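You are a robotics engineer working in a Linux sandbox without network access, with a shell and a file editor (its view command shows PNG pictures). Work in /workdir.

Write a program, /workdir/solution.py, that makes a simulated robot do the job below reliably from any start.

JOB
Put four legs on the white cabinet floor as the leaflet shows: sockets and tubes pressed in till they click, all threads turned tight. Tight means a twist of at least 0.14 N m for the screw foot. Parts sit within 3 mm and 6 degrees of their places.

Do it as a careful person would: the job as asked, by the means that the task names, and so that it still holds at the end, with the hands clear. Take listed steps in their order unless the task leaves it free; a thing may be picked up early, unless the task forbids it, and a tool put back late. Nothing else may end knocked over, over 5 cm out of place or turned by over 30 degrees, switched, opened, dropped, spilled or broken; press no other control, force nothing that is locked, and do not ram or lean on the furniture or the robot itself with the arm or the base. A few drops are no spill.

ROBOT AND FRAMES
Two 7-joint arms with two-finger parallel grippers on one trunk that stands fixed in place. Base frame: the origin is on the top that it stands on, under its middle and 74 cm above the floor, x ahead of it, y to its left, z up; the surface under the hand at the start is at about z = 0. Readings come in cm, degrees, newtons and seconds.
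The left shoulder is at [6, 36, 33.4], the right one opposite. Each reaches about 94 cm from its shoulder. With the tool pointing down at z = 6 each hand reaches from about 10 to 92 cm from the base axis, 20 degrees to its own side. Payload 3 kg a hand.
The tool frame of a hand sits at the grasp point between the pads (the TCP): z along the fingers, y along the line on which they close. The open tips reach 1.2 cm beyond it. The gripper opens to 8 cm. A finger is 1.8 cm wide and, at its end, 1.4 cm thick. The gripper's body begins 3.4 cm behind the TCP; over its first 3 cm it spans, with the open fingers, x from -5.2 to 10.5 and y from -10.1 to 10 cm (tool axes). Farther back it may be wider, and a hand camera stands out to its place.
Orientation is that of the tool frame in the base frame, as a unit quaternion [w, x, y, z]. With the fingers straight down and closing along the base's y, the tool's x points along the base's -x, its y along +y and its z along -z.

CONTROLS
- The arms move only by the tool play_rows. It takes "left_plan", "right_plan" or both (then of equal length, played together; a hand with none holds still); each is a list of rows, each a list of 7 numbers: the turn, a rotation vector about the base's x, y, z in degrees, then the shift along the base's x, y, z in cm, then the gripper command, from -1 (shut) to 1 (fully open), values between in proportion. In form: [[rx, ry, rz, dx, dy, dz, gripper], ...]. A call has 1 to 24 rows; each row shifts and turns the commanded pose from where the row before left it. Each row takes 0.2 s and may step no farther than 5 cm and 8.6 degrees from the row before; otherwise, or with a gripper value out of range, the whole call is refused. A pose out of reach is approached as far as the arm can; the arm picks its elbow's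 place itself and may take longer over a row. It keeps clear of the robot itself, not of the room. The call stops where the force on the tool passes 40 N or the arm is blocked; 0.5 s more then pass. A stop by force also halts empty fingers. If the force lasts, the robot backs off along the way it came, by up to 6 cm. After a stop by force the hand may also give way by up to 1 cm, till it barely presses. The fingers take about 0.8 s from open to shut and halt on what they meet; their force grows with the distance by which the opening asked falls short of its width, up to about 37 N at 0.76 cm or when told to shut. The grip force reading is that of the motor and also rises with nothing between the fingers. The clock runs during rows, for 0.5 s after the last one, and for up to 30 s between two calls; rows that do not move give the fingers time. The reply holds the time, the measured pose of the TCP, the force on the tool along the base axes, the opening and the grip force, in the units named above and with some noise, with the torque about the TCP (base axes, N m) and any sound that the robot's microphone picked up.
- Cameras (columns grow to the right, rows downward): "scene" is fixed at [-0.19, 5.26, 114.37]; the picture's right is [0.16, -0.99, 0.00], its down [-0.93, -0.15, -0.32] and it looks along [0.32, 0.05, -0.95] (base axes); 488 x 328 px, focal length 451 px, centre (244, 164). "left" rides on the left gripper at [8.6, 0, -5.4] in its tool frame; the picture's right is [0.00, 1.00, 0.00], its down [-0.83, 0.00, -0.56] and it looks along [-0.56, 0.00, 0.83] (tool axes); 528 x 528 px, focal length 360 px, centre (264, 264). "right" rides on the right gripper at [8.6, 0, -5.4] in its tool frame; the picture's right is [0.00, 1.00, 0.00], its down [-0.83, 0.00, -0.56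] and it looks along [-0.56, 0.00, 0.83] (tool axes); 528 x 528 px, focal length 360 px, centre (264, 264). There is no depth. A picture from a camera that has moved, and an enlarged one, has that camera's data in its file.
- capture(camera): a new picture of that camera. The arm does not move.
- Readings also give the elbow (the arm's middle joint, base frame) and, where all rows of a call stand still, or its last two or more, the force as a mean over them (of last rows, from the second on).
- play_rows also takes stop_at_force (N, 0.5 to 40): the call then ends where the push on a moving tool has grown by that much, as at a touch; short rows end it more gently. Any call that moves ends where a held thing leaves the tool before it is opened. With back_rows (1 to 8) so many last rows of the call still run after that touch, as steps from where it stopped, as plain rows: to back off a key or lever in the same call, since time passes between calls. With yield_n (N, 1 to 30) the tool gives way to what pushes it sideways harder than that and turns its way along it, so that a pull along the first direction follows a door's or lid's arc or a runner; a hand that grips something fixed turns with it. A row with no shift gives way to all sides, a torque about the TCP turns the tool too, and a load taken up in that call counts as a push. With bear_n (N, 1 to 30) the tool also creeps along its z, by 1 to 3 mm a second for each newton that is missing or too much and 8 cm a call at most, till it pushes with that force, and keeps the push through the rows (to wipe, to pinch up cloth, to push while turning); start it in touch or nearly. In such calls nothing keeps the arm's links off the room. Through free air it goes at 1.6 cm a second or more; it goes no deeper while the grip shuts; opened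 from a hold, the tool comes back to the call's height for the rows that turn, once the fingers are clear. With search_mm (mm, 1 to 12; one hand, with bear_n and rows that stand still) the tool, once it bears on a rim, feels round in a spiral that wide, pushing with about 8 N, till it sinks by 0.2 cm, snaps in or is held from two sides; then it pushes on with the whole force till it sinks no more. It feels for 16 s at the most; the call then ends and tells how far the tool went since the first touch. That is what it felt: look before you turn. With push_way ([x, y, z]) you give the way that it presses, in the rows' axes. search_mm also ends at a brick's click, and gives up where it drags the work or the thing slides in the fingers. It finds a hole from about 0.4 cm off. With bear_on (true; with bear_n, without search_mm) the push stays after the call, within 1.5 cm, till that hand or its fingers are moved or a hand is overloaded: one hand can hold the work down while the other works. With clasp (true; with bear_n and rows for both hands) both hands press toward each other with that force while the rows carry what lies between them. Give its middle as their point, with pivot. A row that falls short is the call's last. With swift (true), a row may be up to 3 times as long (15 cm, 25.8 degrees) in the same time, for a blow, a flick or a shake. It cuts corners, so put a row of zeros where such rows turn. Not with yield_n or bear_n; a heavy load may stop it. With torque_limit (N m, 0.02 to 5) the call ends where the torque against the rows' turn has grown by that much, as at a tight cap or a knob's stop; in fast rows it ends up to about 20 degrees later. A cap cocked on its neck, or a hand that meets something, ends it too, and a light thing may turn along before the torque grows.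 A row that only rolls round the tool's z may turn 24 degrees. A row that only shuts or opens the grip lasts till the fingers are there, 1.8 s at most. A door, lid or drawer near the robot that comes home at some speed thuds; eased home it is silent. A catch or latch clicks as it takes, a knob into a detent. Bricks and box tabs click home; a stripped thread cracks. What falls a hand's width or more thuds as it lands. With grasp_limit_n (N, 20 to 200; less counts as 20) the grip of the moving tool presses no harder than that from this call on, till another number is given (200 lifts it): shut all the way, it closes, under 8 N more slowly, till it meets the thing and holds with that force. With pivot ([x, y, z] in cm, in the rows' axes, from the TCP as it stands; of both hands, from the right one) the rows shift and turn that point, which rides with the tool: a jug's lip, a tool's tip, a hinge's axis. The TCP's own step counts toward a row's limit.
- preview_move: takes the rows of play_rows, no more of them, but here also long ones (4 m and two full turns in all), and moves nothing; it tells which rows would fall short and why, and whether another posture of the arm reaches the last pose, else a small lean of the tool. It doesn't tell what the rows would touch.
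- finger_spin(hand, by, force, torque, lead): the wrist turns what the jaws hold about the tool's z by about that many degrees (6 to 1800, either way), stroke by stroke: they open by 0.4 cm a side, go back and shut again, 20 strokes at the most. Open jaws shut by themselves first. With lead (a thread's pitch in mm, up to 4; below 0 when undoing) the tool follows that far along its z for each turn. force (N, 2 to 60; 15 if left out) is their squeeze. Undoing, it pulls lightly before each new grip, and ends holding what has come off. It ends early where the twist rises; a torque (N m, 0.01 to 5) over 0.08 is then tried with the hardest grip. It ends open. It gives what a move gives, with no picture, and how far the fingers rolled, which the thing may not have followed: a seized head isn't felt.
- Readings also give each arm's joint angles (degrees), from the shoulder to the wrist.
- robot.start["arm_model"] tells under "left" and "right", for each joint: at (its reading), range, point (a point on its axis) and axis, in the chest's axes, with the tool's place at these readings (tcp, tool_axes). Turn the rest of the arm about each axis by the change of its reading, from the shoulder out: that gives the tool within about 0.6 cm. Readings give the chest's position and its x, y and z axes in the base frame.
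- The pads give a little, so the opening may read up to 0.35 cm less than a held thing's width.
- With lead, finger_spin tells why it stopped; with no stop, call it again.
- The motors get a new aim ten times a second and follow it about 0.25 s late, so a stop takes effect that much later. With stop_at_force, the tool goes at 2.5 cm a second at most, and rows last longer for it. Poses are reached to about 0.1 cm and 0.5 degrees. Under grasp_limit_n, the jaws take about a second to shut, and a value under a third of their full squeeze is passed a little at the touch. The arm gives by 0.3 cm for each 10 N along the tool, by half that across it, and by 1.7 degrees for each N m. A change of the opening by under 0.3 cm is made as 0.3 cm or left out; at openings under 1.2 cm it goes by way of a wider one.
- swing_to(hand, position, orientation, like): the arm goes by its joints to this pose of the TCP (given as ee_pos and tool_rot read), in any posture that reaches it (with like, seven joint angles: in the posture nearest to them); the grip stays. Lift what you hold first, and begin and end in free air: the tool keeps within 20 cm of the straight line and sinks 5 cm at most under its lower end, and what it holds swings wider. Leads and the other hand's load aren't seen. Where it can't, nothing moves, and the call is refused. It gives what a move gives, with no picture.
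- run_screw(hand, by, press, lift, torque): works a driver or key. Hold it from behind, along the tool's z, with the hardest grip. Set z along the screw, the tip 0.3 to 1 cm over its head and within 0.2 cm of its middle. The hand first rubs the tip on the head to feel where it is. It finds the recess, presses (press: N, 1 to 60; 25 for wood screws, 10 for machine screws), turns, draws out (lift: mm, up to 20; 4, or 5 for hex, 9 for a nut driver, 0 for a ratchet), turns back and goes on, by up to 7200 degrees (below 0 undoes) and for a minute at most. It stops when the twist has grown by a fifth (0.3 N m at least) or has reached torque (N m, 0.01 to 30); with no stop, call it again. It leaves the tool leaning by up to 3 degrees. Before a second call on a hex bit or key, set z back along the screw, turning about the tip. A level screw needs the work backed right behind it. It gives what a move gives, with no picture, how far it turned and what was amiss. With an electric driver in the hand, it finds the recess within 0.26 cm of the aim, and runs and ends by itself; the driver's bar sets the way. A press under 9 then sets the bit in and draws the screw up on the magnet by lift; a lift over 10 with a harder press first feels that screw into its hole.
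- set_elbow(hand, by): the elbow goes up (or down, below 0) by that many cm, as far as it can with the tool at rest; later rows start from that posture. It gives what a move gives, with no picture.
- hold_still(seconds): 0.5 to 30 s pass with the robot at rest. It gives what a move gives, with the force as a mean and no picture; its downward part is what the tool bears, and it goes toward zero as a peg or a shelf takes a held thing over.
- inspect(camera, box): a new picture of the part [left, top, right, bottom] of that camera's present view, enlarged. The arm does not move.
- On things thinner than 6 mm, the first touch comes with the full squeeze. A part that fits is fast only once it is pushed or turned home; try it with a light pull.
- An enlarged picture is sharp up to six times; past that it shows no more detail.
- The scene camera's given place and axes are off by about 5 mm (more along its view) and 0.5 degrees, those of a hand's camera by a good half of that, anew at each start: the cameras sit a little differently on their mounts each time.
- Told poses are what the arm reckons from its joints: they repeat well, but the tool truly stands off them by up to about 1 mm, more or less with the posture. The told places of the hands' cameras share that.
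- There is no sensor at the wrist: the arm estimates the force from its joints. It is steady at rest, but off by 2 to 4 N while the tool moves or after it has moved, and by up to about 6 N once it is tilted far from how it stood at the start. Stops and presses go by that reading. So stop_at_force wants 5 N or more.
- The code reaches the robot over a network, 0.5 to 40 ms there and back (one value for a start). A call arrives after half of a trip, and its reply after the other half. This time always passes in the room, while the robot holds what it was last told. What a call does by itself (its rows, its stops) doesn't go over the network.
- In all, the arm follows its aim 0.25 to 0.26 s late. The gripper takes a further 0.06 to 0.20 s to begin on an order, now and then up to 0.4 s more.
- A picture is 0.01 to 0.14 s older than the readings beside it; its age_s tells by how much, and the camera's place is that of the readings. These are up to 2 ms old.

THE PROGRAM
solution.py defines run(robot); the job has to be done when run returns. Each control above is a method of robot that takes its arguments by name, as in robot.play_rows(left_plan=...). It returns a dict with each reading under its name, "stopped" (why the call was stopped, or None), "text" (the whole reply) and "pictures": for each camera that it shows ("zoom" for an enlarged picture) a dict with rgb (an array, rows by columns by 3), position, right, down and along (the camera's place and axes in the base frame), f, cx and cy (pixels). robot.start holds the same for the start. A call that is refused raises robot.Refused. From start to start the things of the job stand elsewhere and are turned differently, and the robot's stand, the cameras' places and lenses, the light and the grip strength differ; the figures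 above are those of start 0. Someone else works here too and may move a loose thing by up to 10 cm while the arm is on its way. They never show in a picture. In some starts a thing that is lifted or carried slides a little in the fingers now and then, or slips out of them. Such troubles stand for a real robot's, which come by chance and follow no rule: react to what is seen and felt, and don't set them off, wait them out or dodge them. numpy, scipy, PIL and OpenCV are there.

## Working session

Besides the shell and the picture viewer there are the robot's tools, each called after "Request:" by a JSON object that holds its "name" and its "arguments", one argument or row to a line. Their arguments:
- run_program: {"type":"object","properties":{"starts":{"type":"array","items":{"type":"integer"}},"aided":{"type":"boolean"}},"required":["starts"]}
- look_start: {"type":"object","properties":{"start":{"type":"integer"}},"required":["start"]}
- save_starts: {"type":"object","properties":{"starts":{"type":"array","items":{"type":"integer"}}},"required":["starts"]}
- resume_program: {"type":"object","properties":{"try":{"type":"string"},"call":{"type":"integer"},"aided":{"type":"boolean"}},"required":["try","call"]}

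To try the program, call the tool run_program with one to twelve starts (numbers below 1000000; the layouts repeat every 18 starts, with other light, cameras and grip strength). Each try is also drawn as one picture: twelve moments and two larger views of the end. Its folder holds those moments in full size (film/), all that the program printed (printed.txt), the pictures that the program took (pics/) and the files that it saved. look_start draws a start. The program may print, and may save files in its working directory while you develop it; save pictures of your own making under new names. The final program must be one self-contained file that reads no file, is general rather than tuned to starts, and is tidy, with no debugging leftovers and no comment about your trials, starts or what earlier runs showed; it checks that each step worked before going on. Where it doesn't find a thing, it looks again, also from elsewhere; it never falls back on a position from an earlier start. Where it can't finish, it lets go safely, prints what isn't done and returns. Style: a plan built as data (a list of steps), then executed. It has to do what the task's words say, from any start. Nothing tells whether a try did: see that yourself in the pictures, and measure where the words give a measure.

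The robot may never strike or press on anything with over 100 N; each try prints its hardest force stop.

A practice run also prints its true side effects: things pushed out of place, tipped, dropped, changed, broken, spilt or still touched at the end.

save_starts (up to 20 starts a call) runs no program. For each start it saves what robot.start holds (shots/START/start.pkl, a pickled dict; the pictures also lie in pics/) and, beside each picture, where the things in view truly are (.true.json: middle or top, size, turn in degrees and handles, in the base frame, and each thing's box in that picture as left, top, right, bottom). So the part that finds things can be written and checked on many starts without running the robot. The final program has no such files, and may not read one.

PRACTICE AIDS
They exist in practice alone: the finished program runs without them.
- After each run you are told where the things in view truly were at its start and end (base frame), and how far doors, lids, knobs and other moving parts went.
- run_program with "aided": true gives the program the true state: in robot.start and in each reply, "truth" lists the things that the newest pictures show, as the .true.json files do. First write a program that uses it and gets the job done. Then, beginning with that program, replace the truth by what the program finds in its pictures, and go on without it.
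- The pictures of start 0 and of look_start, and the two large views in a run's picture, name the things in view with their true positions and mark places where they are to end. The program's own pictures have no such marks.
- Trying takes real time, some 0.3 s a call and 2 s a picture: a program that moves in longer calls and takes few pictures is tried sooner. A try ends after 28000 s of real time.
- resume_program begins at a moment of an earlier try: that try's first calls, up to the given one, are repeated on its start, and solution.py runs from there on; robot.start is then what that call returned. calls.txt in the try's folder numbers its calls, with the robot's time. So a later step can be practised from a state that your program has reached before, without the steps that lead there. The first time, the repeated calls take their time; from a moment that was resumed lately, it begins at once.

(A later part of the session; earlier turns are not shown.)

Request:
{"name": "run_program", "arguments": {
  "starts": [158,154,165,166,168,170,171,175,176,180,185,187],
  "aided": true
}}

```text
start 158: the program did not end by itself; ended at 70 s after 61 calls; force stops 0; side effects: none; picture: runs/039_start158/film.png
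truly, at the start (base frame, cm): leg socket middle [28.0, 36.5, 3.8], turned -90.0 degrees; leg socket middle [40.5, 55.5, 2.8], turned 54.0 degrees; leg socket middle [35.0, -32.1, 2.8], turned -25.0 degrees; leg socket middle [19.5, -23.4, 3.6], turned -7.0 degrees; leg tube middle [38.0, 36.5, 5.6], turned -90.0 degrees; leg tube middle [27.9, 68.6, 1.7], turned 71.0 degrees; leg tube middle [38.0, -12.5, 5.6], turned -90.0 degrees; leg tube middle [51.2, -27.8, 3.2], turned -54.0 degrees; screw foot middle [46.7, 36.5, 3.8], turned -90.0 degrees; screw foot middle [50.6, 51.4, 3.8], turned -4.0 degrees; screw foot middle [47.6, -15.6, 3.8], turned 58.0 degrees; screw foot middle [43.8, -33.6, 1.9], turned -179.0 degrees; leg leaflet middle [65.4, 12.9, 13.3], turned -93.0 degrees; cabinet floor middle [33.7, 12.0, 2.4], turned -90.0 degrees; leg kit board middle [35.5, 12.0, 1.8], turned -90.0 degrees
truly, at the end (base frame, cm): leg socket middle [28.0, 36.5, 3.8], turned -90.0 degrees; leg socket middle [40.5, 55.5, 2.8], turned 54.0 degrees; leg socket middle [35.0, -32.1, 2.8], turned -25.0 degrees; leg tube middle [38.0, 36.5, 5.6], turned -90.0 degrees; leg tube middle [27.9, 68.6, 1.7], turned 71.0 degrees; leg tube middle [38.0, -12.5, 5.6], turned -90.0 degrees; leg tube middle [51.2, -27.8, 3.2], turned -54.0 degrees; screw foot middle [46.7, 36.5, 3.8], turned -90.0 degrees; screw foot middle [50.6, 51.4, 3.8], turned -4.0 degrees; screw foot middle [47.6, -15.6, 3.8], turned 58.0 degrees; screw foot middle [43.8, -33.6, 1.9], turned -179.0 degrees; cabinet floor middle [33.7, 12.0, 2.4], turned -90.0 degrees; leg kit board middle [35.5, 12.0, 1.8], turned -90.0 degrees; leg leaflet middle [65.4, 12.9, 13.3], turned -93.0 degrees

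start 154: the program ran to its end; ended at 1507 s after 726 calls; force stops 2, the hardest at 44 N; side effects: none; picture: runs/039_start154/film.png
truly, at the start (base frame, cm): leg socket middle [28.0, 26.5, 3.8], turned -90.0 degrees; leg socket middle [28.0, 37.0, 3.8], turned -90.0 degrees; leg socket middle [26.2, -43.1, 2.0], turned 89.0 degrees; leg socket middle [19.0, -33.1, 2.8], turned -130.0 degrees; leg tube middle [38.0, 26.5, 5.6], turned -90.0 degrees; leg tube middle [26.5, 44.3, 3.2], turned 127.0 degrees; leg tube middle [44.4, -27.1, 3.2], turned -122.0 degrees; leg tube middle [48.5, -40.3, 3.2], turned 80.0 degrees; screw foot middle [46.8, 31.8, 3.8], turned 126.0 degrees; screw foot middle [46.9, 40.9, 3.8], turned -148.0 degrees; screw foot middle [46.4, -19.2, 3.8], turned -1.0 degrees; screw foot middle [39.5, -39.5, 3.8], turned 165.0 degrees; leg leaflet middle [63.7, -0.4, 13.3], turned -90.0 degrees; cabinet floor middle [33.7, 2.0, 2.4], turned -90.0 degrees; leg kit board middle [35.5, 2.0, 1.8], turned -90.0 degrees
truly, at the end (base frame, cm): leg socket middle [41.2, -9.5, 4.3], turned -90.0 degrees; leg socket middle [41.2, 13.5, 4.3], turned -90.0 degrees; leg socket middle [26.2, 13.5, 4.3], turned 90.0 degrees; leg socket middle [26.2, -9.5, 4.3], turned 90.0 degrees; leg tube middle [41.2, -9.5, 8.3], turned -59.0 degrees; leg tube middle [26.2, 13.5, 8.3], turned -62.0 degrees; leg tube middle [26.2, -9.5, 8.3], turned 45.0 degrees; leg tube middle [41.2, 13.5, 8.3], turned -60.0 degrees; screw foot middle [26.2, -9.5, 11.7], turned 81.0 degrees; screw foot middle [41.2, 13.5, 11.7], turned -164.0 degrees; screw foot middle [41.2, -9.5, 11.7], turned 0.0 degrees; screw foot middle [26.2, 13.5, 11.7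], turned -120.0 degrees
All four legs are fitted and tight.

start 165: the program ran to its end; ended at 1494 s after 692 calls; force stops 0; side effects: none; picture: runs/039_start165/film.png
truly, at the start (base frame, cm): leg socket middle [28.0, 36.5, 3.8], turned -90.0 degrees; leg socket middle [28.0, 47.0, 3.8], turned -90.0 degrees; leg socket middle [17.0, -16.6, 2.0], turned -179.0 degrees; leg socket middle [32.6, -20.8, 3.8], turned -128.0 degrees; leg tube middle [47.0, 40.4, 3.2], turned -85.0 degrees; leg tube middle [44.0, 53.3, 3.2], turned 171.0 degrees; leg tube middle [38.0, -12.5, 5.6], turned -90.0 degrees; leg tube middle [44.8, -29.8, 3.2], turned 75.0 degrees; screw foot middle [42.0, 33.6, 3.8], turned -141.0 degrees; screw foot middle [51.6, 52.8, 3.8], turned -140.0 degrees; screw foot middle [30.3, -9.4, 3.8], turned 161.0 degrees; screw foot middle [42.5, -22.8, 3.8], turned -86.0 degrees; leg leaflet middle [65.6, 9.7, 13.3], turned -93.0 degrees; cabinet floor middle [33.7, 12.0, 2.4], turned -90.0 degrees; leg kit board middle [35.5, 12.0, 1.8], turned -90.0 degrees
truly, at the end (base frame, cm): leg socket middle [41.3, 23.5, 4.3], turned -90.0 degrees; leg socket middle [26.3, 23.5, 4.3], turned -90.0 degrees; leg socket middle [26.2, 0.5, 4.3], turned 90.0 degrees; leg socket middle [41.2, 0.5, 4.3], turned -90.0 degrees; leg tube middle [41.3, 23.5, 8.3], turned 45.0 degrees; leg tube middle [41.2, 0.5, 8.3], turned -90.0 degrees; leg tube middle [26.3, 23.5, 8.3], turned -46.0 degrees; screw foot middle [26.2, 0.5, 11.7], turned 32.0 degrees; screw foot middle [26.3, 23.5, 11.7], turned -125.0 degrees; screw foot middle [41.3, 23.5, 11.7], turned -168.0 degrees; screw foot middle [41.2, 0.5, 11.7], turned -25.0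 degrees
Setback in "screw in the near left foot": the fingers did not close on the foot as planned.
All four legs are fitted and tight.

start 166: the program ran to its end; ended at 1551 s after 726 calls; force stops 1, the hardest at 48 N; side effects: none; picture: runs/039_start166/film.png
truly, at the start (base frame, cm): leg socket middle [28.0, 36.5, 3.8], turned -90.0 degrees; leg socket middle [29.6, 55.9, 2.8], turned -114.0 degrees; leg socket middle [17.6, -14.0, 2.8], turned 144.0 degrees; leg socket middle [23.6, -29.2, 3.5], turned 103.0 degrees; leg tube middle [49.1, 40.2, 3.2], turned -124.0 degrees; leg tube middle [38.9, 53.1, 3.2], turned -117.0 degrees; leg tube middle [33.9, -10.2, 5.6], turned 151.0 degrees; leg tube middle [38.0, -23.0, 5.6], turned -90.0 degrees; screw foot middle [46.1, 33.2, 3.8], turned -99.0 degrees; screw foot middle [49.4, 53.6, 3.8], turned -40.0 degrees; screw foot middle [41.6, -16.2, 3.8], turned 140.0 degrees; screw foot middle [49.7, -20.6, 3.8], turned 88.0 degrees; leg leaflet middle [65.7, 10.1, 13.3], turned -89.0 degrees; cabinet floor middle [33.7, 12.0, 2.4], turned -90.0 degrees; leg kit board middle [35.5, 12.0, 1.8], turned -90.0 degrees
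truly, at the end (base frame, cm): leg socket middle [26.2, 23.5, 4.3], turned -90.0 degrees; leg socket middle [41.2, 0.5, 4.3], turned 90.0 degrees; leg socket middle [41.2, 23.5, 4.3], turned 90.0 degrees; leg socket middle [26.2, 0.5, 4.3], turned 90.0 degrees; leg tube middle [26.2, 0.5, 8.3], turned -117.0 degrees; leg tube middle [26.2, 23.5, 8.3], turned -33.0 degrees; leg tube middle [41.2, 0.5, 8.3], turned 180.0 degrees; leg tube middle [41.2, 23.5, 8.3], turned -105.0 degrees; screw foot middle [26.2, 0.5, 11.7], turned -113.0 degrees; screw foot middle [41.2, 0.5, 11.7], turned -110.0 degrees; screw foot middle [26.2, 23.5, 11.7], turned 154.0 degrees; screw foot middle [41.2, 23.5, 11.7], turned 135.0 degrees
Setback in "screw in the far right foot": the foot slipped out of the fingers.
All four legs are fitted and tight.

start 168: the program ran to its end; ended at 1596 s after 739 calls; force stops 1, the hardest at 42 N; side effects: none; picture: runs/039_start168/film.png
truly, at the start (base frame, cm): leg socket middle [28.0, 31.5, 3.8], turned -90.0 degrees; leg socket middle [28.0, 42.0, 3.8], turned -90.0 degrees; leg socket middle [27.5, -37.1, 2.8], turned 36.0 degrees; leg socket middle [27.6, -23.3, 3.5], turned 115.0 degrees; leg tube middle [38.0, 31.5, 5.6], turned -90.0 degrees; leg tube middle [25.2, 48.8, 3.2], turned 95.0 degrees; leg tube middle [38.0, -17.5, 5.6], turned -90.0 degrees; leg tube middle [43.8, -34.0, 3.2], turned -116.0 degrees; screw foot middle [46.7, 31.5, 3.8], turned -90.0 degrees; screw foot middle [40.0, 58.4, 2.3], turned -56.0 degrees; screw foot middle [43.7, -20.1, 3.8], turned 0.0 degrees; screw foot middle [50.8, -28.7, 3.8], turned 113.0 degrees; leg leaflet middle [65.5, 2.2, 13.3], turned -89.0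 degrees; cabinet floor middle [33.7, 7.0, 2.4], turned -90.0 degrees; leg kit board middle [35.5, 7.0, 1.8], turned -90.0 degrees
truly, at the end (base frame, cm): leg socket middle [41.2, -4.5, 4.3], turned -90.0 degrees; leg socket middle [26.2, 18.5, 4.3], turned -90.0 degrees; leg socket middle [26.2, -4.5, 4.3], turned 90.0 degrees; leg socket middle [41.2, 18.5, 4.3], turned 90.0 degrees; leg tube middle [41.2, 18.5, 8.3], turned -89.0 degrees; leg tube middle [41.2, -4.5, 8.3], turned -60.0 degrees; leg tube middle [26.2, 18.5, 8.3], turned -91.0 degrees; screw foot middle [26.2, 18.5, 11.7], turned -120.0 degrees; screw foot middle [41.2, 18.5, 11.7], turned -30.0 degrees; screw foot middle [41.2, -4.5, 11.7], turned -171.0 degrees
Setback in "press in the near right socket": a socket no longer lies where it was seen.
All four legs are fitted and tight.

start 170: the program ran to its end; ended at 1800 s after 1059 calls; force stops 1, the hardest at 41 N; side effects: none; picture: runs/039_start170/film.png
truly, at the start (base frame, cm): leg socket middle [28.0, 26.5, 3.8], turned -90.0 degrees; leg socket middle [36.0, 47.2, 2.0], turned 95.0 degrees; leg socket middle [18.6, -23.0, 2.8], turned 66.0 degrees; leg socket middle [27.4, -40.0, 2.9], turned -179.0 degrees; leg tube middle [40.6, 30.9, 3.2], turned -81.0 degrees; leg tube middle [46.4, 44.6, 3.2], turned 105.0 degrees; leg tube middle [41.7, -18.9, 3.2], turned -166.0 degrees; leg tube middle [42.9, -37.7, 3.2], turned 9.0 degrees; screw foot middle [47.2, 29.8, 3.8], turned -19.0 degrees; screw foot middle [46.7, 37.0, 3.8], turned -90.0 degrees; screw foot middle [49.9, -29.6, 3.8], turned 95.0 degrees; screw foot middle [51.6, -39.8, 3.8], turned 57.0 degrees; leg leaflet middle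 [63.2, 4.9, 13.3], turned -90.0 degrees; cabinet floor middle [33.7, 2.0, 2.4], turned -90.0 degrees; leg kit board middle [35.5, 2.0, 1.8], turned -90.0 degrees
truly, at the end (base frame, cm): leg socket middle [41.2, -9.5, 4.3], turned -90.0 degrees; leg socket middle [41.2, 13.5, 4.3], turned 90.0 degrees; leg socket middle [26.2, 13.5, 4.3], turned -90.0 degrees; leg socket middle [26.2, -9.5, 4.3], turned 90.0 degrees; leg tube middle [41.2, 13.5, 8.3], turned 179.0 degrees; leg tube middle [26.2, 13.5, 8.3], turned -95.0 degrees; leg tube middle [26.2, -9.5, 8.3], turned 134.0 degrees; leg tube middle [41.2, -9.5, 8.3], turned -90.0 degrees; screw foot middle [26.2, 13.5, 11.7], turned -46.0 degrees; screw foot middle [41.2, 13.5, 11.7], turned -149.0 degrees; screw foot middle [51.0, -4.4, 3.8], turned -139.0 degrees; screw foot middle [41.2, -9.5, 11.7], turned 120.0 degrees
Setback in "press in the far left tube": the tube slipped out of the fingers.
Setback in "screw in the far left foot": the foot slipped out of the fingers.
Setback in "screw in the near right foot": no foot lies so that it can be grasped.
Setback in "screw in the near right foot": no foot lies so that it can be grasped.
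Setback in "screw in the near right foot": no foot lies so that it can be grasped.
Setback in "screw in the near right foot": no foot lies so that it can be grasped.
Setback in "screw in the near right foot": no foot lies so that it can be grasped.
Setback in "screw in the near right foot": no foot lies so that it can be grasped.
Setback in "screw in the near right foot": no foot lies so that it can be grasped.
Setback in "screw in the near right foot": no foot lies so that it can be grasped.
Setback in "screw in the near right foot": no foot lies so that it can be grasped.
Setback in "screw in the near right foot": no foot lies so that it can be grasped.
Not done: screw in the near right foot; check the legs.

start 171: the program ran to its end; ended at 1628 s after 769 calls; force stops 3, the hardest at 46 N; side effects: none; picture: runs/039_start171/film.png
truly, at the start (base frame, cm): leg socket middle [28.0, 26.5, 3.8], turned -90.0 degrees; leg socket middle [28.0, 37.0, 3.8], turned -90.0 degrees; leg socket middle [26.2, -43.0, 2.0], turned -95.0 degrees; leg socket middle [20.3, -27.0, 2.9], turned 75.0 degrees; leg tube middle [42.3, 33.3, 3.2], turned -13.0 degrees; leg tube middle [34.6, 43.9, 3.2], turned -57.0 degrees; leg tube middle [42.7, -26.5, 3.2], turned -7.0 degrees; screw foot middle [46.7, 26.5, 3.8], turned -90.0 degrees; screw foot middle [51.1, 37.0, 3.8], turned 22.0 degrees; screw foot middle [46.7, -22.5, 3.8], turned -90.0 degrees; leg leaflet middle [63.3, 6.8, 13.3], turned -90.0 degrees; cabinet floor middle [33.7, 2.0, 2.4], turned -90.0 degrees; leg kit board middle [35.5, 2.0, 1.8], turned -90.0 degrees
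truly, at the end (base frame, cm): leg socket middle [41.2, -9.5, 4.3], turned -90.0 degrees; leg socket middle [41.2, 13.5, 4.3], turned -90.0 degrees; leg socket middle [26.2, 13.5, 4.3], turned -90.0 degrees; leg socket middle [26.2, -9.5, 4.3], turned 90.0 degrees; leg tube middle [26.2, -9.5, 8.3], turned -75.0 degrees; leg tube middle [41.2, -9.5, 8.3], turned -121.0 degrees; leg tube middle [26.2, 13.5, 8.3], turned -121.0 degrees; leg tube middle [41.2, 13.5, 8.3], turned -73.0 degrees; screw foot middle [26.2, 13.5, 11.7], turned -106.0 degrees; screw foot middle [41.2, -9.5, 11.7], turned -46.0 degrees; screw foot middle [41.2, 13.5, 11.7], turned -79.0 degrees; screw foot middle [26.2, -9.5, 11.7], turned 79.0 degrees
Setback in "screw in the near right foot": the foot cannot be put down as it is held.
All four legs are fitted and tight.

start 175: the program ran to its end; ended at 1494 s after 678 calls; force stops 0; side effects: none; picture: runs/039_start175/film.png
truly, at the start (base frame, cm): leg socket middle [28.0, 26.5, 3.8], turned -90.0 degrees; leg socket middle [28.0, 37.0, 3.8], turned -90.0 degrees; leg socket middle [20.7, -35.2, 3.5], turned -174.0 degrees; leg socket middle [36.4, -40.0, 2.8], turned -172.0 degrees; leg tube middle [42.3, 24.0, 3.2], turned -171.0 degrees; leg tube middle [46.5, 47.9, 2.4], turned -164.0 degrees; leg tube middle [38.0, -22.5, 5.6], turned -90.0 degrees; leg tube middle [38.0, -33.0, 5.6], turned -90.0 degrees; screw foot middle [39.5, 33.6, 3.8], turned -53.0 degrees; screw foot middle [30.7, 56.2, 2.3], turned 44.0 degrees; screw foot middle [46.7, -22.5, 3.8], turned -90.0 degrees; screw foot middle [49.8, -34.3, 3.8], turned 42.0 degrees; leg leaflet middle [64.7, -5.4, 13.3], turned -87.0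 degrees; leg kit board middle [35.5, 2.0, 1.8], turned -90.0 degrees; cabinet floor middle [33.7, 2.0, 2.4], turned -90.0 degrees
truly, at the end (base frame, cm): leg socket middle [41.2, -9.5, 4.3], turned -90.0 degrees; leg socket middle [41.2, 13.5, 4.3], turned -90.0 degrees; leg socket middle [26.2, -9.5, 4.3], turned 90.0 degrees; leg socket middle [26.2, 13.5, 4.3], turned -90.0 degrees; leg tube middle [26.2, -9.5, 8.3], turned -35.0 degrees; leg tube middle [26.2, 13.5, 8.3], turned 152.0 degrees; leg tube middle [41.2, -9.5, 8.3], turned -75.0 degrees; leg tube middle [41.2, 13.5, 8.3], turned -45.0 degrees; screw foot middle [26.2, 13.5, 11.7], turned -83.0 degrees; screw foot middle [26.2, -9.5, 11.7], turned -32.0 degrees; screw foot middle [41.2, -9.5, 11.7], turned -91.0 degrees; screw foot middle [41.2, 13.5, 11.7], turned 89.0 degrees
All four legs are fitted and tight.

start 176: the program ran to its end; ended at 1541 s after 693 calls; force stops 1, the hardest at 44 N; side effects: none; picture: runs/039_start176/film.png
truly, at the start (base frame, cm): leg socket middle [28.0, 36.5, 3.8], turned -90.0 degrees; leg socket middle [40.5, 55.4, 2.8], turned 54.0 degrees; leg socket middle [35.0, -32.2, 2.8], turned -25.0 degrees; leg socket middle [19.5, -23.4, 3.6], turned -7.0 degrees; leg tube middle [38.0, 36.5, 5.6], turned -90.0 degrees; leg tube middle [27.9, 68.6, 1.7], turned 71.0 degrees; leg tube middle [38.0, -12.5, 5.6], turned -90.0 degrees; leg tube middle [51.2, -27.8, 3.2], turned -54.0 degrees; screw foot middle [46.7, 36.5, 3.8], turned -90.0 degrees; screw foot middle [50.6, 51.4, 3.8], turned -4.0 degrees; screw foot middle [47.6, -15.7, 3.8], turned 58.0 degrees; screw foot middle [43.8, -33.6, 1.9], turned -179.0 degrees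; leg leaflet middle [65.4, 12.8, 13.3], turned -93.0 degrees; cabinet floor middle [33.7, 12.0, 2.4], turned -90.0 degrees; leg kit board middle [35.5, 12.0, 1.8], turned -90.0 degrees
truly, at the end (base frame, cm): leg socket middle [26.2, 23.5, 4.3], turned -90.0 degrees; leg socket middle [41.2, 0.5, 4.3], turned -90.0 degrees; leg socket middle [41.2, 23.5, 4.3], turned -90.0 degrees; leg socket middle [26.2, 0.5, 4.3], turned -90.0 degrees; leg tube middle [41.2, 23.5, 8.3], turned -120.0 degrees; leg tube middle [26.2, 0.5, 8.3], turned 25.0 degrees; leg tube middle [41.2, 0.5, 8.3], turned -90.0 degrees; leg tube middle [26.2, 23.5, 8.3], turned -44.0 degrees; screw foot middle [26.2, 0.5, 11.7], turned -148.0 degrees; screw foot middle [41.2, 23.5, 11.7], turned -4.0 degrees; screw foot middle [41.2, 0.5, 11.7], turned 57.0 degrees; screw foot middle [26.2, 23.5, 11.7], turned -26.0 degrees
All four legs are fitted and tight.

start 180: the program ran to its end; ended at 1430 s after 649 calls; force stops 0; side effects: none; picture: runs/039_start180/film.png
truly, at the start (base frame, cm): leg socket middle [28.0, 36.5, 3.8], turned -90.0 degrees; leg socket middle [30.6, 54.7, 3.6], turned -80.0 degrees; leg socket middle [28.0, -12.5, 3.8], turned -90.0 degrees; leg socket middle [21.6, -31.5, 2.8], turned -142.0 degrees; leg tube middle [39.7, 41.2, 3.2], turned -91.0 degrees; leg tube middle [49.4, 52.1, 3.2], turned -163.0 degrees; leg tube middle [35.3, -8.2, 3.2], turned 72.0 degrees; leg tube middle [38.0, -30.7, 3.2], turned 117.0 degrees; screw foot middle [46.7, 36.5, 3.8], turned -90.0 degrees; screw foot middle [50.4, 44.5, 3.8], turned -137.0 degrees; screw foot middle [49.9, -8.6, 3.8], turned 95.0 degrees; screw foot middle [47.2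, -27.0, 3.8], turned 122.0 degrees; leg leaflet middle [65.4, 14.8, 13.3], turned -90.0 degrees; cabinet floor middle [33.7, 12.0, 2.4], turned -90.0 degrees; leg kit board middle [35.5, 12.0, 1.8], turned -90.0 degrees
truly, at the end (base frame, cm): leg socket middle [26.2, 23.5, 4.3], turned -90.0 degrees; leg socket middle [41.2, 23.5, 4.3], turned -90.0 degrees; leg socket middle [41.2, 0.5, 4.3], turned -91.0 degrees; leg socket middle [26.2, 0.5, 4.3], turned 90.0 degrees; leg tube middle [41.2, 0.5, 8.3], turned -170.0 degrees; leg tube middle [26.2, 23.5, 8.3], turned -103.0 degrees; leg tube middle [41.2, 23.5, 8.3], turned -120.0 degrees; screw foot middle [26.2, 0.5, 11.7], turned -132.0 degrees; screw foot middle [41.2, 0.5, 11.7], turned 179.0 degrees; screw foot middle [41.2, 23.5, 11.7], turned 127.0 degrees; screw foot middle [26.2, 23.5, 11.7], turned 143.0 degrees
All four legs are fitted and tight.

start 185: the program ran to its end; ended at 1555 s after 707 calls; force stops 1, the hardest at 43 N; side effects: none; picture: runs/039_start185/film.png
truly, at the start (base frame, cm): leg socket middle [28.0, 26.5, 3.8], turned -90.0 degrees; leg socket middle [29.8, 44.9, 2.8], turned 6.0 degrees; leg socket middle [18.4, -27.6, 2.8], turned -112.0 degrees; leg socket middle [28.6, -40.3, 2.8], turned 39.0 degrees; leg tube middle [38.4, 33.0, 3.2], turned 87.0 degrees; leg tube middle [22.6, 43.2, 3.2], turned 30.0 degrees; leg tube middle [38.0, -22.5, 5.6], turned -90.0 degrees; leg tube middle [38.0, -33.0, 5.6], turned -90.0 degrees; screw foot middle [42.8, 25.6, 3.8], turned -162.0 degrees; screw foot middle [44.5, 42.9, 3.8], turned -77.0 degrees; screw foot middle [46.7, -22.5, 3.8], turned -90.0 degrees; screw foot middle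 [49.6, -40.4, 3.8], turned -13.0 degrees; leg leaflet middle [65.5, 2.2, 13.3], turned -93.0 degrees; cabinet floor middle [33.7, 2.0, 2.4], turned -90.0 degrees; leg kit board middle [35.5, 2.0, 1.8], turned -90.0 degrees
truly, at the end (base frame, cm): leg socket middle [41.2, -9.5, 4.3], turned -90.0 degrees; leg socket middle [41.2, 13.5, 4.3], turned -90.0 degrees; leg socket middle [26.2, -9.5, 4.3], turned -90.0 degrees; leg socket middle [26.2, 13.5, 4.3], turned 90.0 degrees; leg tube middle [26.2, 13.5, 8.3], turned -30.0 degrees; leg tube middle [26.2, -9.5, 8.3], turned 45.0 degrees; leg tube middle [41.2, -9.5, 8.3], turned -75.0 degrees; leg tube middle [41.2, 13.5, 8.3], turned 0.0 degrees; screw foot middle [26.2, 13.5, 11.7], turned -146.0 degrees; screw foot middle [26.2, -9.5, 11.7], turned 178.0 degrees; screw foot middle [41.2, -9.5, 11.7], turned -89.0 degrees; screw foot middle [41.2, 13.5, 11.7], turned 63.0 degrees
All four legs are fitted and tight.

start 187: the program ran to its end; ended at 1492 s after 674 calls; force stops 2, the hardest at 43 N; side effects: none; picture: runs/039_start187/film.png
truly, at the start (base frame, cm): leg socket middle [28.0, 16.5, 3.8], turned -90.0 degrees; leg socket middle [33.4, 34.4, 3.6], turned -105.0 degrees; leg socket middle [19.4, -41.3, 3.6], turned 170.0 degrees; leg socket middle [24.6, -50.6, 3.6], turned 87.0 degrees; leg tube middle [48.7, 22.9, 3.2], turned -89.0 degrees; leg tube middle [38.0, 27.0, 5.6], turned -90.0 degrees; leg tube middle [26.3, -27.7, 3.2], turned -97.0 degrees; leg tube middle [38.0, -43.0, 5.6], turned -90.0 degrees; screw foot middle [45.3, 13.4, 3.8], turned 11.0 degrees; screw foot middle [49.5, 31.6, 3.8], turned 8.0 degrees; screw foot middle [49.9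, -32.9, 3.8], turned -112.0 degrees; screw foot middle [42.4, -50.7, 3.8], turned 14.0 degrees; leg leaflet middle [64.6, -10.1, 13.3], turned -92.0 degrees; cabinet floor middle [33.7, -8.0, 2.4], turned -90.0 degrees; leg kit board middle [35.5, -8.0, 1.8], turned -90.0 degrees
truly, at the end (base frame, cm): leg socket middle [41.2, -19.5, 4.3], turned -90.0 degrees; leg socket middle [41.2, 3.5, 4.3], turned -90.0 degrees; leg socket middle [26.2, -19.5, 4.3], turned -90.0 degrees; leg socket middle [26.2, 3.5, 4.3], turned 90.0 degrees; leg tube middle [26.2, 3.5, 8.3], turned -60.0 degrees; leg tube middle [41.2, -19.5, 8.3], turned -59.0 degrees; leg tube middle [26.2, -19.5, 8.3], turned 76.0 degrees; leg tube middle [41.2, 3.5, 8.3], turned -75.0 degrees; screw foot middle [41.2, -19.5, 11.7], turned -19.0 degrees; screw foot middle [26.2, -19.5, 11.7], turned -80.0 degrees; screw foot middle [41.2, 3.5, 11.7], turned -80.0 degrees; screw foot middle [26.2, 3.5, 11.7], turned 134.0 degrees
All four legs are fitted and tight.
```

```bash
cd /workdir; ls -la runs/039_start158 | head -20; cat runs/039_start158/printed.txt; cat runs/039_start158/log.txt | cut -c1-220; tail -8 runs/039_start158/calls.txt | cut -c1-200; free -m; df -h /workdir | tail -1; grep -h "END" runs/039*/log.txt
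```

```text
total 1640
drwxr-xr-x   4 agent agent    4096 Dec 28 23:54 .
drwxr-xr-x 120 agent agent    4096 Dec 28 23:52 ..
-rw-r--r--   1 agent agent    1169 Jan  1  1970 calls.txt
drwxr-xr-x   2 agent agent    4096 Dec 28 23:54 film
-rw-r--r--   1 agent agent 1536522 Jan  1  1970 film.png
-rw-r--r--   1 agent agent      87 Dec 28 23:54 log.txt
drwxr-xr-x   2 agent agent    4096 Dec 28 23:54 pics
-rw-r--r--   1 agent agent       0 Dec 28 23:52 printed.txt
-rw-r--r--   1 agent agent  114411 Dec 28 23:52 solution.py
  70.0   calibrate -> (array([33.71, 12.  ,  3.3 ]), 158, np.float64(0.61)) (0.4s cpu)
54 63.6 s hold_still
55 63.6 s capture
56 66.3 s swing_to
57 67.3 s hold_still
58 67.3 s capture
59 69.0 s swing_to
60 70.0 s hold_still
61 70.0 s capture
               total        used        free      shared  buff/cache   available
Mem:            3984         382        3511          13         328        3602
Swap:              0           0           0
/dev/vda        252G  6.4G   75G   8% /
1504.4  END cpu 117 views 119
1489.8  END cpu 122 views 122
1546.1  END cpu 125 views 128
1592.1  END cpu 128 views 132
1793.3  END cpu 193 views 241
1625.2  END cpu 155 views 133
1489.6  END cpu 132 views 115
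1537.8  END cpu 126 views 115
1426.6  END cpu 101 views 107
1551.1  END cpu 129 views 117
1490.0  END cpu 117 views 113
```

```bash
cd /workdir; grep -n "SETBACK" runs/039_start170/log.txt | cut -c1-200; awk '/======== foot \[ 7.5 11.5/{f=1} f' runs/039_start170/log.txt | head -50 | cut -c1-220
```

```text
103: 458.3    SETBACK in pick_up : the tube slipped out of the fingers view 52 call 276
203: 976.3     SETBACK in carry : the foot slipped out of the fingers view 100 call 546
255:1415.1     SETBACK in next_grasp : no foot lies so that it can be grasped view 132 call 724
260:1453.1     SETBACK in next_grasp : no foot lies so that it can be grasped view 144 call 761
265:1495.8     SETBACK in next_grasp : no foot lies so that it can be grasped view 156 call 798
270:1538.3     SETBACK in next_grasp : no foot lies so that it can be grasped view 168 call 835
275:1578.7     SETBACK in next_grasp : no foot lies so that it can be grasped view 180 call 872
280:1621.3     SETBACK in next_grasp : no foot lies so that it can be grasped view 192 call 909
285:1665.5     SETBACK in next_grasp : no foot lies so that it can be grasped view 204 call 946
290:1708.8     SETBACK in next_grasp : no foot lies so that it can be grasped view 216 call 983
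295:1750.6     SETBACK in next_grasp : no foot lies so that it can be grasped view 228 call 1020
300:1793.3     SETBACK in next_grasp : no foot lies so that it can be grasped view 240 call 1057
 948.6  fit_part ======== foot [ 7.5 11.5  0. ] call 528
 948.6    next_grasp -> right foot [ 49.92 -29.39   3.64] t1 q0.87 fit c0.7 w5.1 z1.5 s0.0 p0 slant1 o7.3 (3.2s cpu)
 957.7    recognise -> (np.True_, [98, 99], 'foot [ 49.74 -29.5    3.87] t1 q0.72', 'err [-0.16  0.1   0.07] tilt 1.0/0', 'last 0.92') (0.4s cpu)
 964.6    recognise -> (np.True_, [98, 99, 100], 'foot [ 49.71 -29.41   3.76] t3 q0.72', 'err [-0.19  0.19 -0.04] tilt 3.2/0', 'last 0.76') (0.5s cpu)
 964.6   pick_up right foot [ 49.71 -29.41   3.76] t3 q0.72 fit c1.1 w5.1 z1.5 s0.0 p0 slant3 o7.3
 973.0    shut o5.02
 976.3   pick_up -> o5.02 (0.0s cpu)
 976.3     SETBACK in carry : the foot slipped out of the fingers view 100 call 546
 976.3  survey 
1015.5   note_parts -> views [101, 102, 103, 104, 105, 106, 107, 108, 109, 110, 111, 112]
            foot [46.79 29.74  3.84] t6 q0.83
            foot [46.54 36.98  3.71] t4 q0.83
            foot [50.85 -4.3   3.87] t178 q0.70 (5.5s cpu)
1015.5  fit_part ======== foot [ 7.5 11.5  0. ] call 584
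1015.5    next_grasp -> left foot [46.54 36.98  3.71] t4 q0.83 fit c1.3 w5.1 z1.5 s0.0 p15 slant17 o7.3 (1.8s cpu)
1030.7    recognise -> (np.True_, [113, 114], 'foot [46.68 36.88  3.73] t2 q0.84', 'err [-0.02 -0.12 -0.07] tilt 1.9/0', 'last 0.87') (0.3s cpu)
1036.7    recognise -> (np.True_, [113, 114, 115], 'foot [46.7  36.89  3.74] t1 q0.81', 'err [ 0.   -0.11 -0.06] tilt 1.1/0', 'last 0.80') (0.5s cpu)
1036.7   pick_up left foot [46.7  36.89  3.74] t1 q0.81 fit c1.4 w5.1 z1.5 s0.0 p15 slant16 o7.3
1043.6    shut o5.09
1046.9   pick_up -> o5.09 (0.0s cpu)
1049.4     look_at_load -> v116 moved 0.04 hold [-0.37  0.    1.75] axis [ 0.25 -0.   -0.97] q0.73 err [-0.11 -0.02  0.03] tilt 0.4/1 (0.4s cpu)
1052.5    look_at_load -> v117 moved 0.03 hold [-0.38  0.    1.75] axis [ 0.26  0.   -0.97] q0.73 err [-0.08 -0.03  0.03] tilt 0.4/1 (0.4s cpu)
1056.8    . play_r [6] [41.25 13.49 16.23] F [-0.9 -1.6  3.3] o5.09 ['stopped in row 6 (left hand): felt']
1060.3    . play_r [10, 4] [41.23 13.49 14.8 ] F [ 0.  -1.   3.7] o5.09 ['the left went: [-0.02, -0.02, -1.45]', 'stopped in row 3 (left hand): it sank and bears again, or is held from']
1062.3    . play_r [9] [41.23 13.49 14.8 ] F [-1.6 -1.1  2.6] o5.09 ['stopped in row 4 (left hand): felt']
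1063.4    look_at_load -> v118 moved 0.05 hold [-0.39  0.    1.79] axis [ 0.25 -0.   -0.97] q0.76 err [-0.05  0.    0.07] tilt 0.4/0 (0.4s cpu)
1063.4    let go foot [41.15 13.5  12.97] t0 q0.81 tool [41.23 13.49 14.8 ]
1068.0   put_in -> (False, 'foot [41.14 13.57 12.92] t0 q0.81') (1.5s cpu)
1068.0   screw_tight 
1071.3    check_in_place -> ([119], 'foot [41.17 13.44 12.88] t1 q0.86', array([0.13, 1.16, 1.33]), 'err [-0.03 -0.06 -0.02] tilt 1.3/0') (0.0s cpu)
1110.3    spin left [  19.   -1.   14.  153.    2.   28. -149.] 14.15 ['fingers rolled: 540.0']
1118.0    check_in_place -> ([120], 'foot [41.19 13.57 12.42] t1 q0.80', array([0.05, 0.7 , 1.22]), 'err [-0.01  0.07 -0.08] tilt 1.2/0') (0.0s cpu)
1164.7    spin left [  24.   -0.    8.  154.    0.   26. -148.] 13.77 ['fingers rolled: 540.0']
1172.3    check_in_place -> ([121], 'foot [41.21 13.57 11.99] t2 q0.77', array([0.06, 0.27, 1.58]), 'err [ 0.01  0.07 -0.01] tilt 1.6/0') (0.0s cpu)
1214.2    spin left [  25.    1.    7.  153.    1.   27. -106.] 13.47 ['fingers rolled: 352.0']
1219.4    check_in_place -> ([122], 'foot [41.22 13.63 11.76] t2 q0.88', array([0.1 , 0.04, 1.81]), 'err [0.02 0.13 0.06] tilt 1.8/0') (0.0s cpu)
1219.4  fit_part ======== foot [-7.5 11.5  0. ] call 653
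1219.4    next_grasp -> right foot [47.   29.75  3.75] t1 q0.79 fit c1.6 w5.1 z1.5 s0.0 p0 slant1 o7.3 (1.1s cpu)
1233.7    recognise -> (np.True_, [123, 124], 'foot [46.91 30.01  3.53] t1 q0.85', 'err [-0.09  0.21 -0.27] tilt 0.8/0', 'last 0.82') (0.4s cpu)
1239.3    recognise -> (np.True_, [123, 124, 125], 'foot [46.88 30.02  3.53] t1 q0.84', 'err [-0.12  0.22 -0.27] tilt 0.6/0', 'last 0.84') (0.4s cpu)
1239.3   pick_up right foot [46.88 30.02  3.53] t1 q0.84 fit c1.3 w5.1 z1.5 s0.0 p15 slant14 o7.3
1246.2    shut o5.17
1249.5   pick_up -> o5.17 (0.0s cpu)
1253.0     look_at_load -> v126 moved 0.15 hold [-0.38  0.    1.62] axis [ 0.25  0.   -0.97] q0.73 err [-0.05  0.05 -0.19] tilt 0.1/1 (0.5s cpu)
1256.2    look_at_load -> v127 moved 0.02 hold [-0.37  0.    1.61] axis [ 0.25  0.   -0.97] q0.73 err [-0.03  0.07 -0.16] tilt 0.0/1 (0.5s cpu)
1261.8    . play_r [6] [26.1  13.58 14.44] F [ 0.7  0.6 -0.2] o5.17 ['stopped in row 11 (right hand): felt']
1263.5    . play_r [9] [26.1  13.58 14.44] F [-0.6 -3.6  1.4] o5.17 ['stopped in row 2 (right hand): felt']
1264.5    look_at_load -> v128 moved 0.02 hold [-0.38  0.    1.63] axis [ 0.25  0.   -0.97] q0.77 err [-0.07  0.1  -0.13] tilt 0.3/0 (0.5s cpu)
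1264.5    let go foot [26.13 13.6  12.77] t0 q0.84 tool [26.09 13.58 14.44]
1269.2   put_in -> (False, 'foot [26.14 13.57 12.92] t0 q0.84') (1.6s cpu)
```

View /workdir/runs/039_start170/film.png

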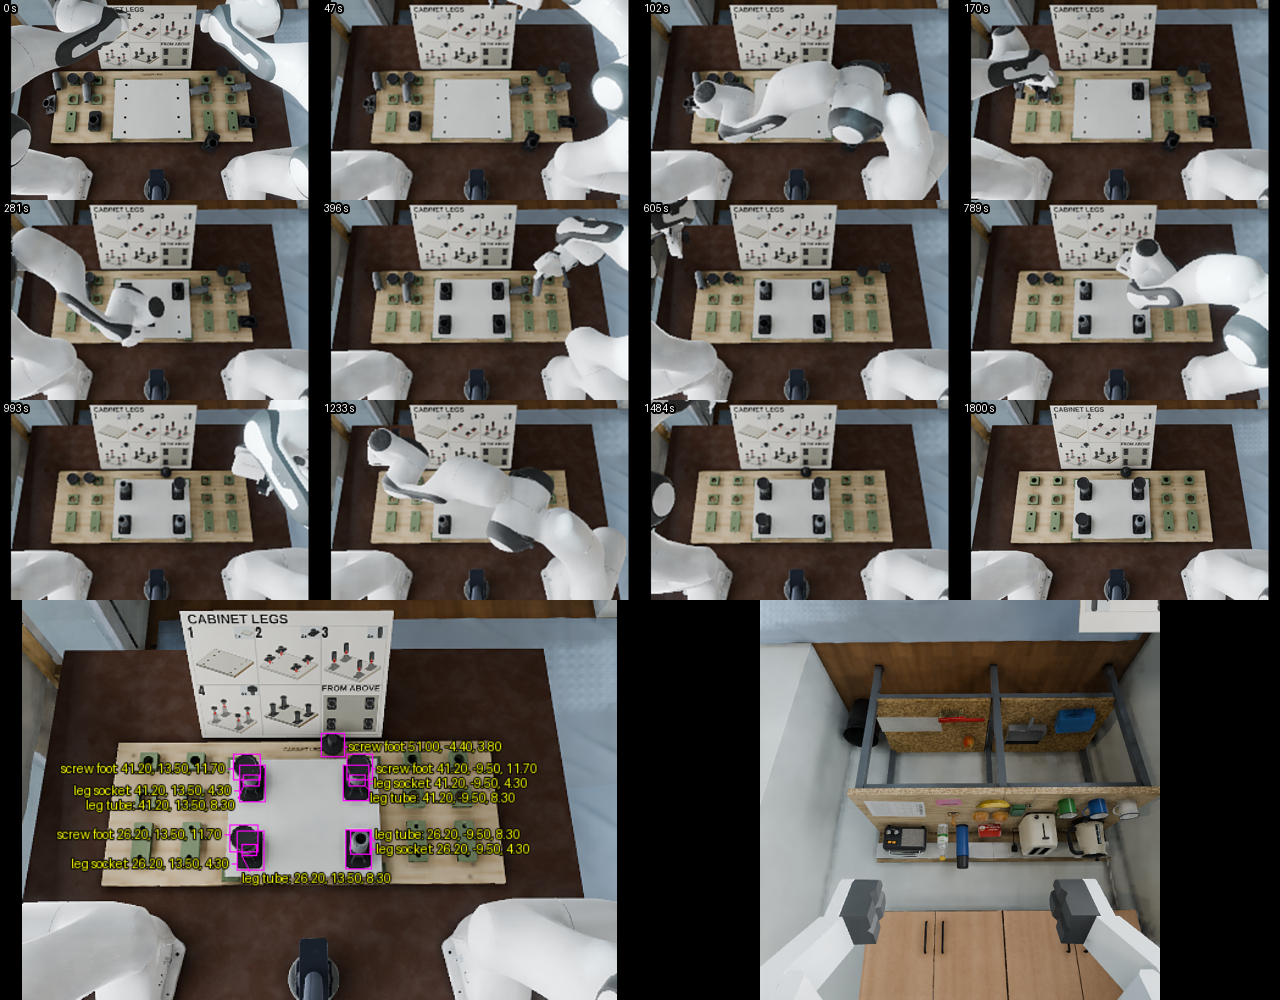

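```bash
cd /workdir; dmesg 2>&1 | tail -20; ls -la --time-style=full-iso runs/039_start1*/log.txt runs/039_start1*/solution.py | cut -c30-; cat /sys/fs/cgroup/memory.events /sys/fs/cgroup/memory.max /sys/fs/cgroup/memory.peak 2>&1; ps aux --sort=-rss | head -5
```

```text
bash: line 274: dmesg: command not found
55 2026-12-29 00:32:37.615036377 +0000 runs/039_start154/log.txt
11 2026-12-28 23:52:08.244533848 +0000 runs/039_start154/solution.py
87 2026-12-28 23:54:13.397928801 +0000 runs/039_start158/log.txt
11 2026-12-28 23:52:53.235058439 +0000 runs/039_start158/solution.py
21 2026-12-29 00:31:48.194668895 +0000 runs/039_start165/log.txt
11 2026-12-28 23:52:51.762385714 +0000 runs/039_start165/solution.py
91 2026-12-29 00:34:31.402676697 +0000 runs/039_start166/log.txt
11 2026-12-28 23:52:52.554574505 +0000 runs/039_start166/solution.py
32 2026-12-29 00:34:20.882676194 +0000 runs/039_start168/log.txt
11 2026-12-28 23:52:28.903110611 +0000 runs/039_start168/solution.py
65 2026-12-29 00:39:17.626690381 +0000 runs/039_start170/log.txt
11 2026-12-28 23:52:29.204126780 +0000 runs/039_start170/solution.py
86 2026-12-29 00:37:33.898685422 +0000 runs/039_start171/log.txt
11 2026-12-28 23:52:08.091115519 +0000 runs/039_start171/solution.py
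19 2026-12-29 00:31:47.382668856 +0000 runs/039_start175/log.txt
11 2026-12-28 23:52:08.189666726 +0000 runs/039_start175/solution.py
02 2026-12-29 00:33:53.310674876 +0000 runs/039_start176/log.txt
11 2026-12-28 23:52:29.661592752 +0000 runs/039_start176/solution.py
26 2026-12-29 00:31:47.118760281 +0000 runs/039_start180/log.txt
11 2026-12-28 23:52:25.762745102 +0000 runs/039_start180/solution.py
04 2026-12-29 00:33:23.270673440 +0000 runs/039_start185/log.txt
11 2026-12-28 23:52:46.549167596 +0000 runs/039_start185/solution.py
70 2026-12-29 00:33:16.446673114 +0000 runs/039_start187/log.txt
11 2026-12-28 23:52:05.124032588 +0000 runs/039_start187/solution.py
cat: /sys/fs/cgroup/memory.events: No such file or directory
cat: /sys/fs/cgroup/memory.max: No such file or directory
cat: /sys/fs/cgroup/memory.peak: No such file or directory
USER       PID %CPU %MEM    VSZ   RSS TTY      STAT START   TIME COMMAND
root         1  0.5  0.3  67324 14676 ?        S<Ll Dec28   4:06 /process_api --firecracker-init --addr 0.0.0.0:2024 --max-ws-buffer-size 32768 --block-local-connections --log-vsock-port 5002 --control-vsock-port 5001 --listen-vsock-port 2024 --tcp-readiness-only --auth-required
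agent    11188  0.0  0.1   7112  4232 ?        R    00:40   0:00 ps aux --sort=-rss
agent      445  0.0  0.0   5984  3424 ?        Ss   Dec28   0:01 bash /dev/fd/3
```

```bash
cd /workdir; grep -n "\.rgb\|\.colours\|\.rating\|\.filling\|\.telling" src/*.py | cut -c1-170; cat t_cov.py; cat t_reg.py; cat dev/data.py
```

```text
src/e_sight.py:15:        self.rgb = np.asarray(picture['rgb'], np.float32)
src/e_sight.py:20:        self.colours = self.rating = self.filling = self.telling = None
src/e_sight.py:41:        rows, columns = (np.arange((step - 1) / 2, size, step) for size in self.rgb.shape[:2])
src/e_sight.py:48:        return (np.all((pixel > border) & (pixel < self.rgb.shape[1::-1] - np.array(border)))
src/e_sight.py:66:        self.colours = cv2.GaussianBlur(self.rgb / self.arm.white, (0, 0), 0.7)
src/e_sight.py:67:        smooth = cv2.GaussianBlur(self.colours, (0, 0), 0.8)
src/e_sight.py:80:        self.telling = 1 - cv2.resize(unclear, rating.shape[::-1])
src/e_sight.py:81:        self.rating = np.clip(rating, -1, 1).astype(np.float32) * self.telling
src/e_sight.py:84:        closed = cv2.morphologyEx(cv2.medianBlur(self.rating, 3), cv2.MORPH_CLOSE, gap)
src/e_sight.py:86:        self.filling = np.where(dark, closed * self.telling, self.rating)
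src/e_sight.py:123:    flat = sample(view.rgb[..., 2].copy(), view.project(grid))
src/e_sight.py:147:        flat = sample(view.rgb[..., 2].copy(), view.project(grid))
src/e_sight.py:186:    colours = np.concatenate([sample(view.rgb, view.project(points))[~view.blocked(points)]
src/e_sight.py:202:    blues = [np.where(view.telling > 0.5, np.log(view.colours[..., 2] + 0.05), np.nan)
src/e_sight.py:226:        blue = np.log(view.colours[..., 2] + 0.05).astype(np.float32) * view.telling
src/e_sight.py:227:        totals = totals + sample(np.dstack([view.rating, blue, view.telling]),
src/f_parts.py:46:        seen = (np.all((pixels > 3) & (pixels < np.array(view.rgb.shape[1::-1]) - 4), axis=1)
src/f_parts.py:68:        colours, rating = sample(view.colours, lines), sample(view.rating, lines)
src/f_parts.py:125:                           for image in (outline.view.telling, outline.view.filling))
src/f_parts.py:194:        telling = sample(view.telling, pixels)
src/f_parts.py:195:        rating = sample(view.filling, pixels) + 1 - telling
src/h_looking.py:142:    filling = sample(view.filling, view.project(core)) * ~view.blocked(core, space.things(but=part))
exec(open('dev/replay.py').read())
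ims=[]
for name in sys.argv[1:]:
    r=Run(name); w=r.space(17)
    vs=[r.view(k,w)[1] for k in range(1,17)]
    g=level_grid((-12,82),(-75,80),2,0.5)
    n=sum(sample(v.telling,v.project(g)) for v in vs)
    col=np.array([(255,0,0),(255,140,0),(255,255,0),(0,200,0),(0,120,0)])[np.clip(np.round(n),0,4).astype(int)]
    col[w.bench.distance(g-5*UP)>0]=40
    for v in vs:
        i,j=((v.eye[:2]-[-12,-75])*2).astype(int); col[i-1:i+2,j-1:j+2]=255
    ims.append(cv2.resize(col[::-1,::-1].astype(np.uint8),None,fx=1.5,fy=1.5,interpolation=0))
    print(name,w.floor[:2,3].round(),w.bench.low[:2].round(),w.bench.high[:2].round())
save(ims,2)
"""t_reg.py : prints numbers that a mere tidying must not change"""
exec(open('dev/replay.py').read())
np.set_printoptions(precision=3)
for name in ('032_start130','032_start137'):
    r=Run(name); n=next(k for k,v in enumerate(r.views) if v['state']['parts']); w=r.space(n); vs=[r.view(k,w)[1] for k in range(1,n)]
    fl=find_floor(r.view(0,w)[1]); print(fl[:2].ravel()); fl,err=calibrate(vs,fl); print(fl[:2].ravel(),len(err),white_of(vs,fl))
    print(find_leaflet(vs,fl)[2].pose[:2].ravel()); b=find_bench(vs,fl); print(b.low,b.high)
    w.parts=[]; print(note_parts(w,vs))
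    for p in w.parts: print(p.kind.name,p.pose[:3,2:].ravel(),round(p.quality,3))
    for k,v in enumerate(r.views):
        if v['by']=='reach_for' and k<60:
            w=r.space(k); vs=[r.view(j,w)[1] for j in (k-2,k-1,k)]; p=min(w.loose(),key=lambda p:np.linalg.norm(p.middle-vs[-1].tool[:3,3]))
            try: print(k,recognise(w,p,vs),p.pose[:3,2:].ravel())
            except Setback as e: print(k,e)
        if v['by']=='look_at_load' and k<45:
            w,view=r.view(k); take_view=lambda *a:view; print(k,round(look_at_load(w,view.arm),3),view.arm.hold[:3,2:].ravel())
for i in (5,6):
    w=world(DATA[i])
    for p in w.loose([TUBE,SOCKET]):
        g=choose_grasp(w,[p],p.kind,homes(w,p.kind,LEG_PLACES[0])); print(g and (g.arm.name,round(g.cost,3),round(g.opening,3),g.posture,g.stroke,w.route(g.arm,g.posture).sum(0)))
import pickle, glob, time, sys
from PIL import Image
class Stub:
    class Refused(Exception): pass
def load(path):
    d=pickle.load(open(path,'rb')); r=Stub(); r.start=d['start']; w=Workspace(r); views=[]
    for e in d['log']:
        for a,q,T,o in zip(w.arms,e['joints'],e['tools'],e['openings']): a.joints,a.tool,a.opening=q,T,o
        a=w.arms[e['arm']=='right']; p=dict(e['picture']); p['rgb']=cv2.imdecode(p['rgb'],1)
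        v=View(p,a,w.other(a)); v.e=e; v.tag=e['tag']; views.append(v)
    return w,views
def truths(views,name=None):
    out=[]
    for v in views:
        for t in v.e['truth'] or []:
            if (name in t['name'] if name else t['name'].split()[-1] in('socket','tube','foot')) and all(np.linalg.norm(np.subtract(t['centre'],u['centre']))>1.5 for u in out): out.append(t)
    return out
def save(ims,cols,name='pics/m1.png'):
    ims=[np.clip(i,0,255).astype(np.uint8) for i in ims]; ims=[i if i.ndim==3 else np.dstack([i]*3) for i in ims]
    while len(ims)%cols: ims.append(ims[0]*0)
    Image.fromarray(np.vstack([np.hstack(ims[i:i+cols]) for i in range(0,len(ims),cols)])).save(name)
DATA=sorted(glob.glob('/workdir/runs/*/data.pkl'))
np.set_printoptions(suppress=True,precision=2,linewidth=170)
def prep(path,close=True):
    w,views=load(path)
    sv=[v for v in views if v.tag!='close']
    fl=find_floor(views[0]); fl,err=calibrate(sv,fl); w.floor=fl
    for arm in w.arms: arm.white=white_of([v for v in sv if v.arm is arm],fl)
    t0=time.time()
    for v in sv: v.rate_pixels(fl)
    t1=time.time(); w.leaflet=find_leaflet(sv,fl); t2=time.time()
    for v in sv: v.rate_pixels(fl,leaflet=w.leaflet)
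    w.bench=find_bench(sv,fl)
    for v in (views if close else sv): v.rate_pixels(fl,w.bench,w.leaflet)
    w.furniture=[s.moved(fl) for s in [FLOOR,BOARD]+HOLDERS+BRACKETS]+w.leaflet; w.screen=screen_at(w.bench.high[1]+5.5)
    w.times=(t1-t0,t2-t1)
    return w,views
def terr(p,ts):
    t=min(ts,key=lambda t:np.linalg.norm(p.middle-t['centre']))
    return t,p.middle-t['centre'],tilt_of(p.pose)-t['tilt']
def draw(v,p,occ=(),size=None,z=3):
    c=v.project(p.middle); h=size or int(6.5*v.focal/np.linalg.norm(v.eye-p.middle)); z=330/(2*h)
    M=np.array([[z,0,165-z*c[0]],[0,z,165-z*c[1]]]); im=cv2.warpAffine(255*np.clip(v.rgb/255,0,1)**0.6,M,(330,330),flags=cv2.INTER_CUBIC)
    o=Outline(p,v,list(occ))
    if len(o.points):
        px=v.project(place_points(p.pose,o.points))*z+M[:,2]
        for q,out in zip(px,o.outer): cv2.circle(im,tuple(np.round(q*8).astype(int)),8,(255,0,0) if out else (0,255,255),-1,shift=3)
    return im
def world(path):
    d=pickle.load(open('dev/worlds.pkl','rb'))[path]; r=Stub(); r.start=d['start']; w=Workspace(r); S=lambda v:Solid(v['pose'],v['half'],v['rounding'])
    w.floor=d['floor']; w.bench=S(d['bench']); w.screen=screen_at(w.bench.high[1]+5.5)
    w.furniture=[s.moved(w.floor) for s in [FLOOR,BOARD]+HOLDERS+BRACKETS]+[S(v) for v in d['leaflet']]
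    w.parts=[Part([k for k in KINDS if k.name==n][0],P) for n,P in d['parts']]
    for p in w.parts: p.pose=grounded(p)
    for a in w.arms: a.joints=PARKED.copy(); a.tool=a.chain.forward(a.joints)[0]
    return w
def gdesc(g):
    if not g: return '-'
    T=g.part.pose@g.tool; G=np.linalg.inv(g.hold); k=np.hypot(*G[:2,3])/max(np.hypot(*G[:2,2]),1e-6) if np.hypot(*G[:2,2])>0.01 else .3
    return 'c%.1f z%.1f s%.1f p%d slant%d o%.1f'%(g.cost,G[2,3]+k*G[2,2],k-.3,round(angle_between(G[:3,2],-UP)*np.sign(G[2,0]+1e-6)),round(angle_between(T[:3,2],-UP)),g.opening)
```

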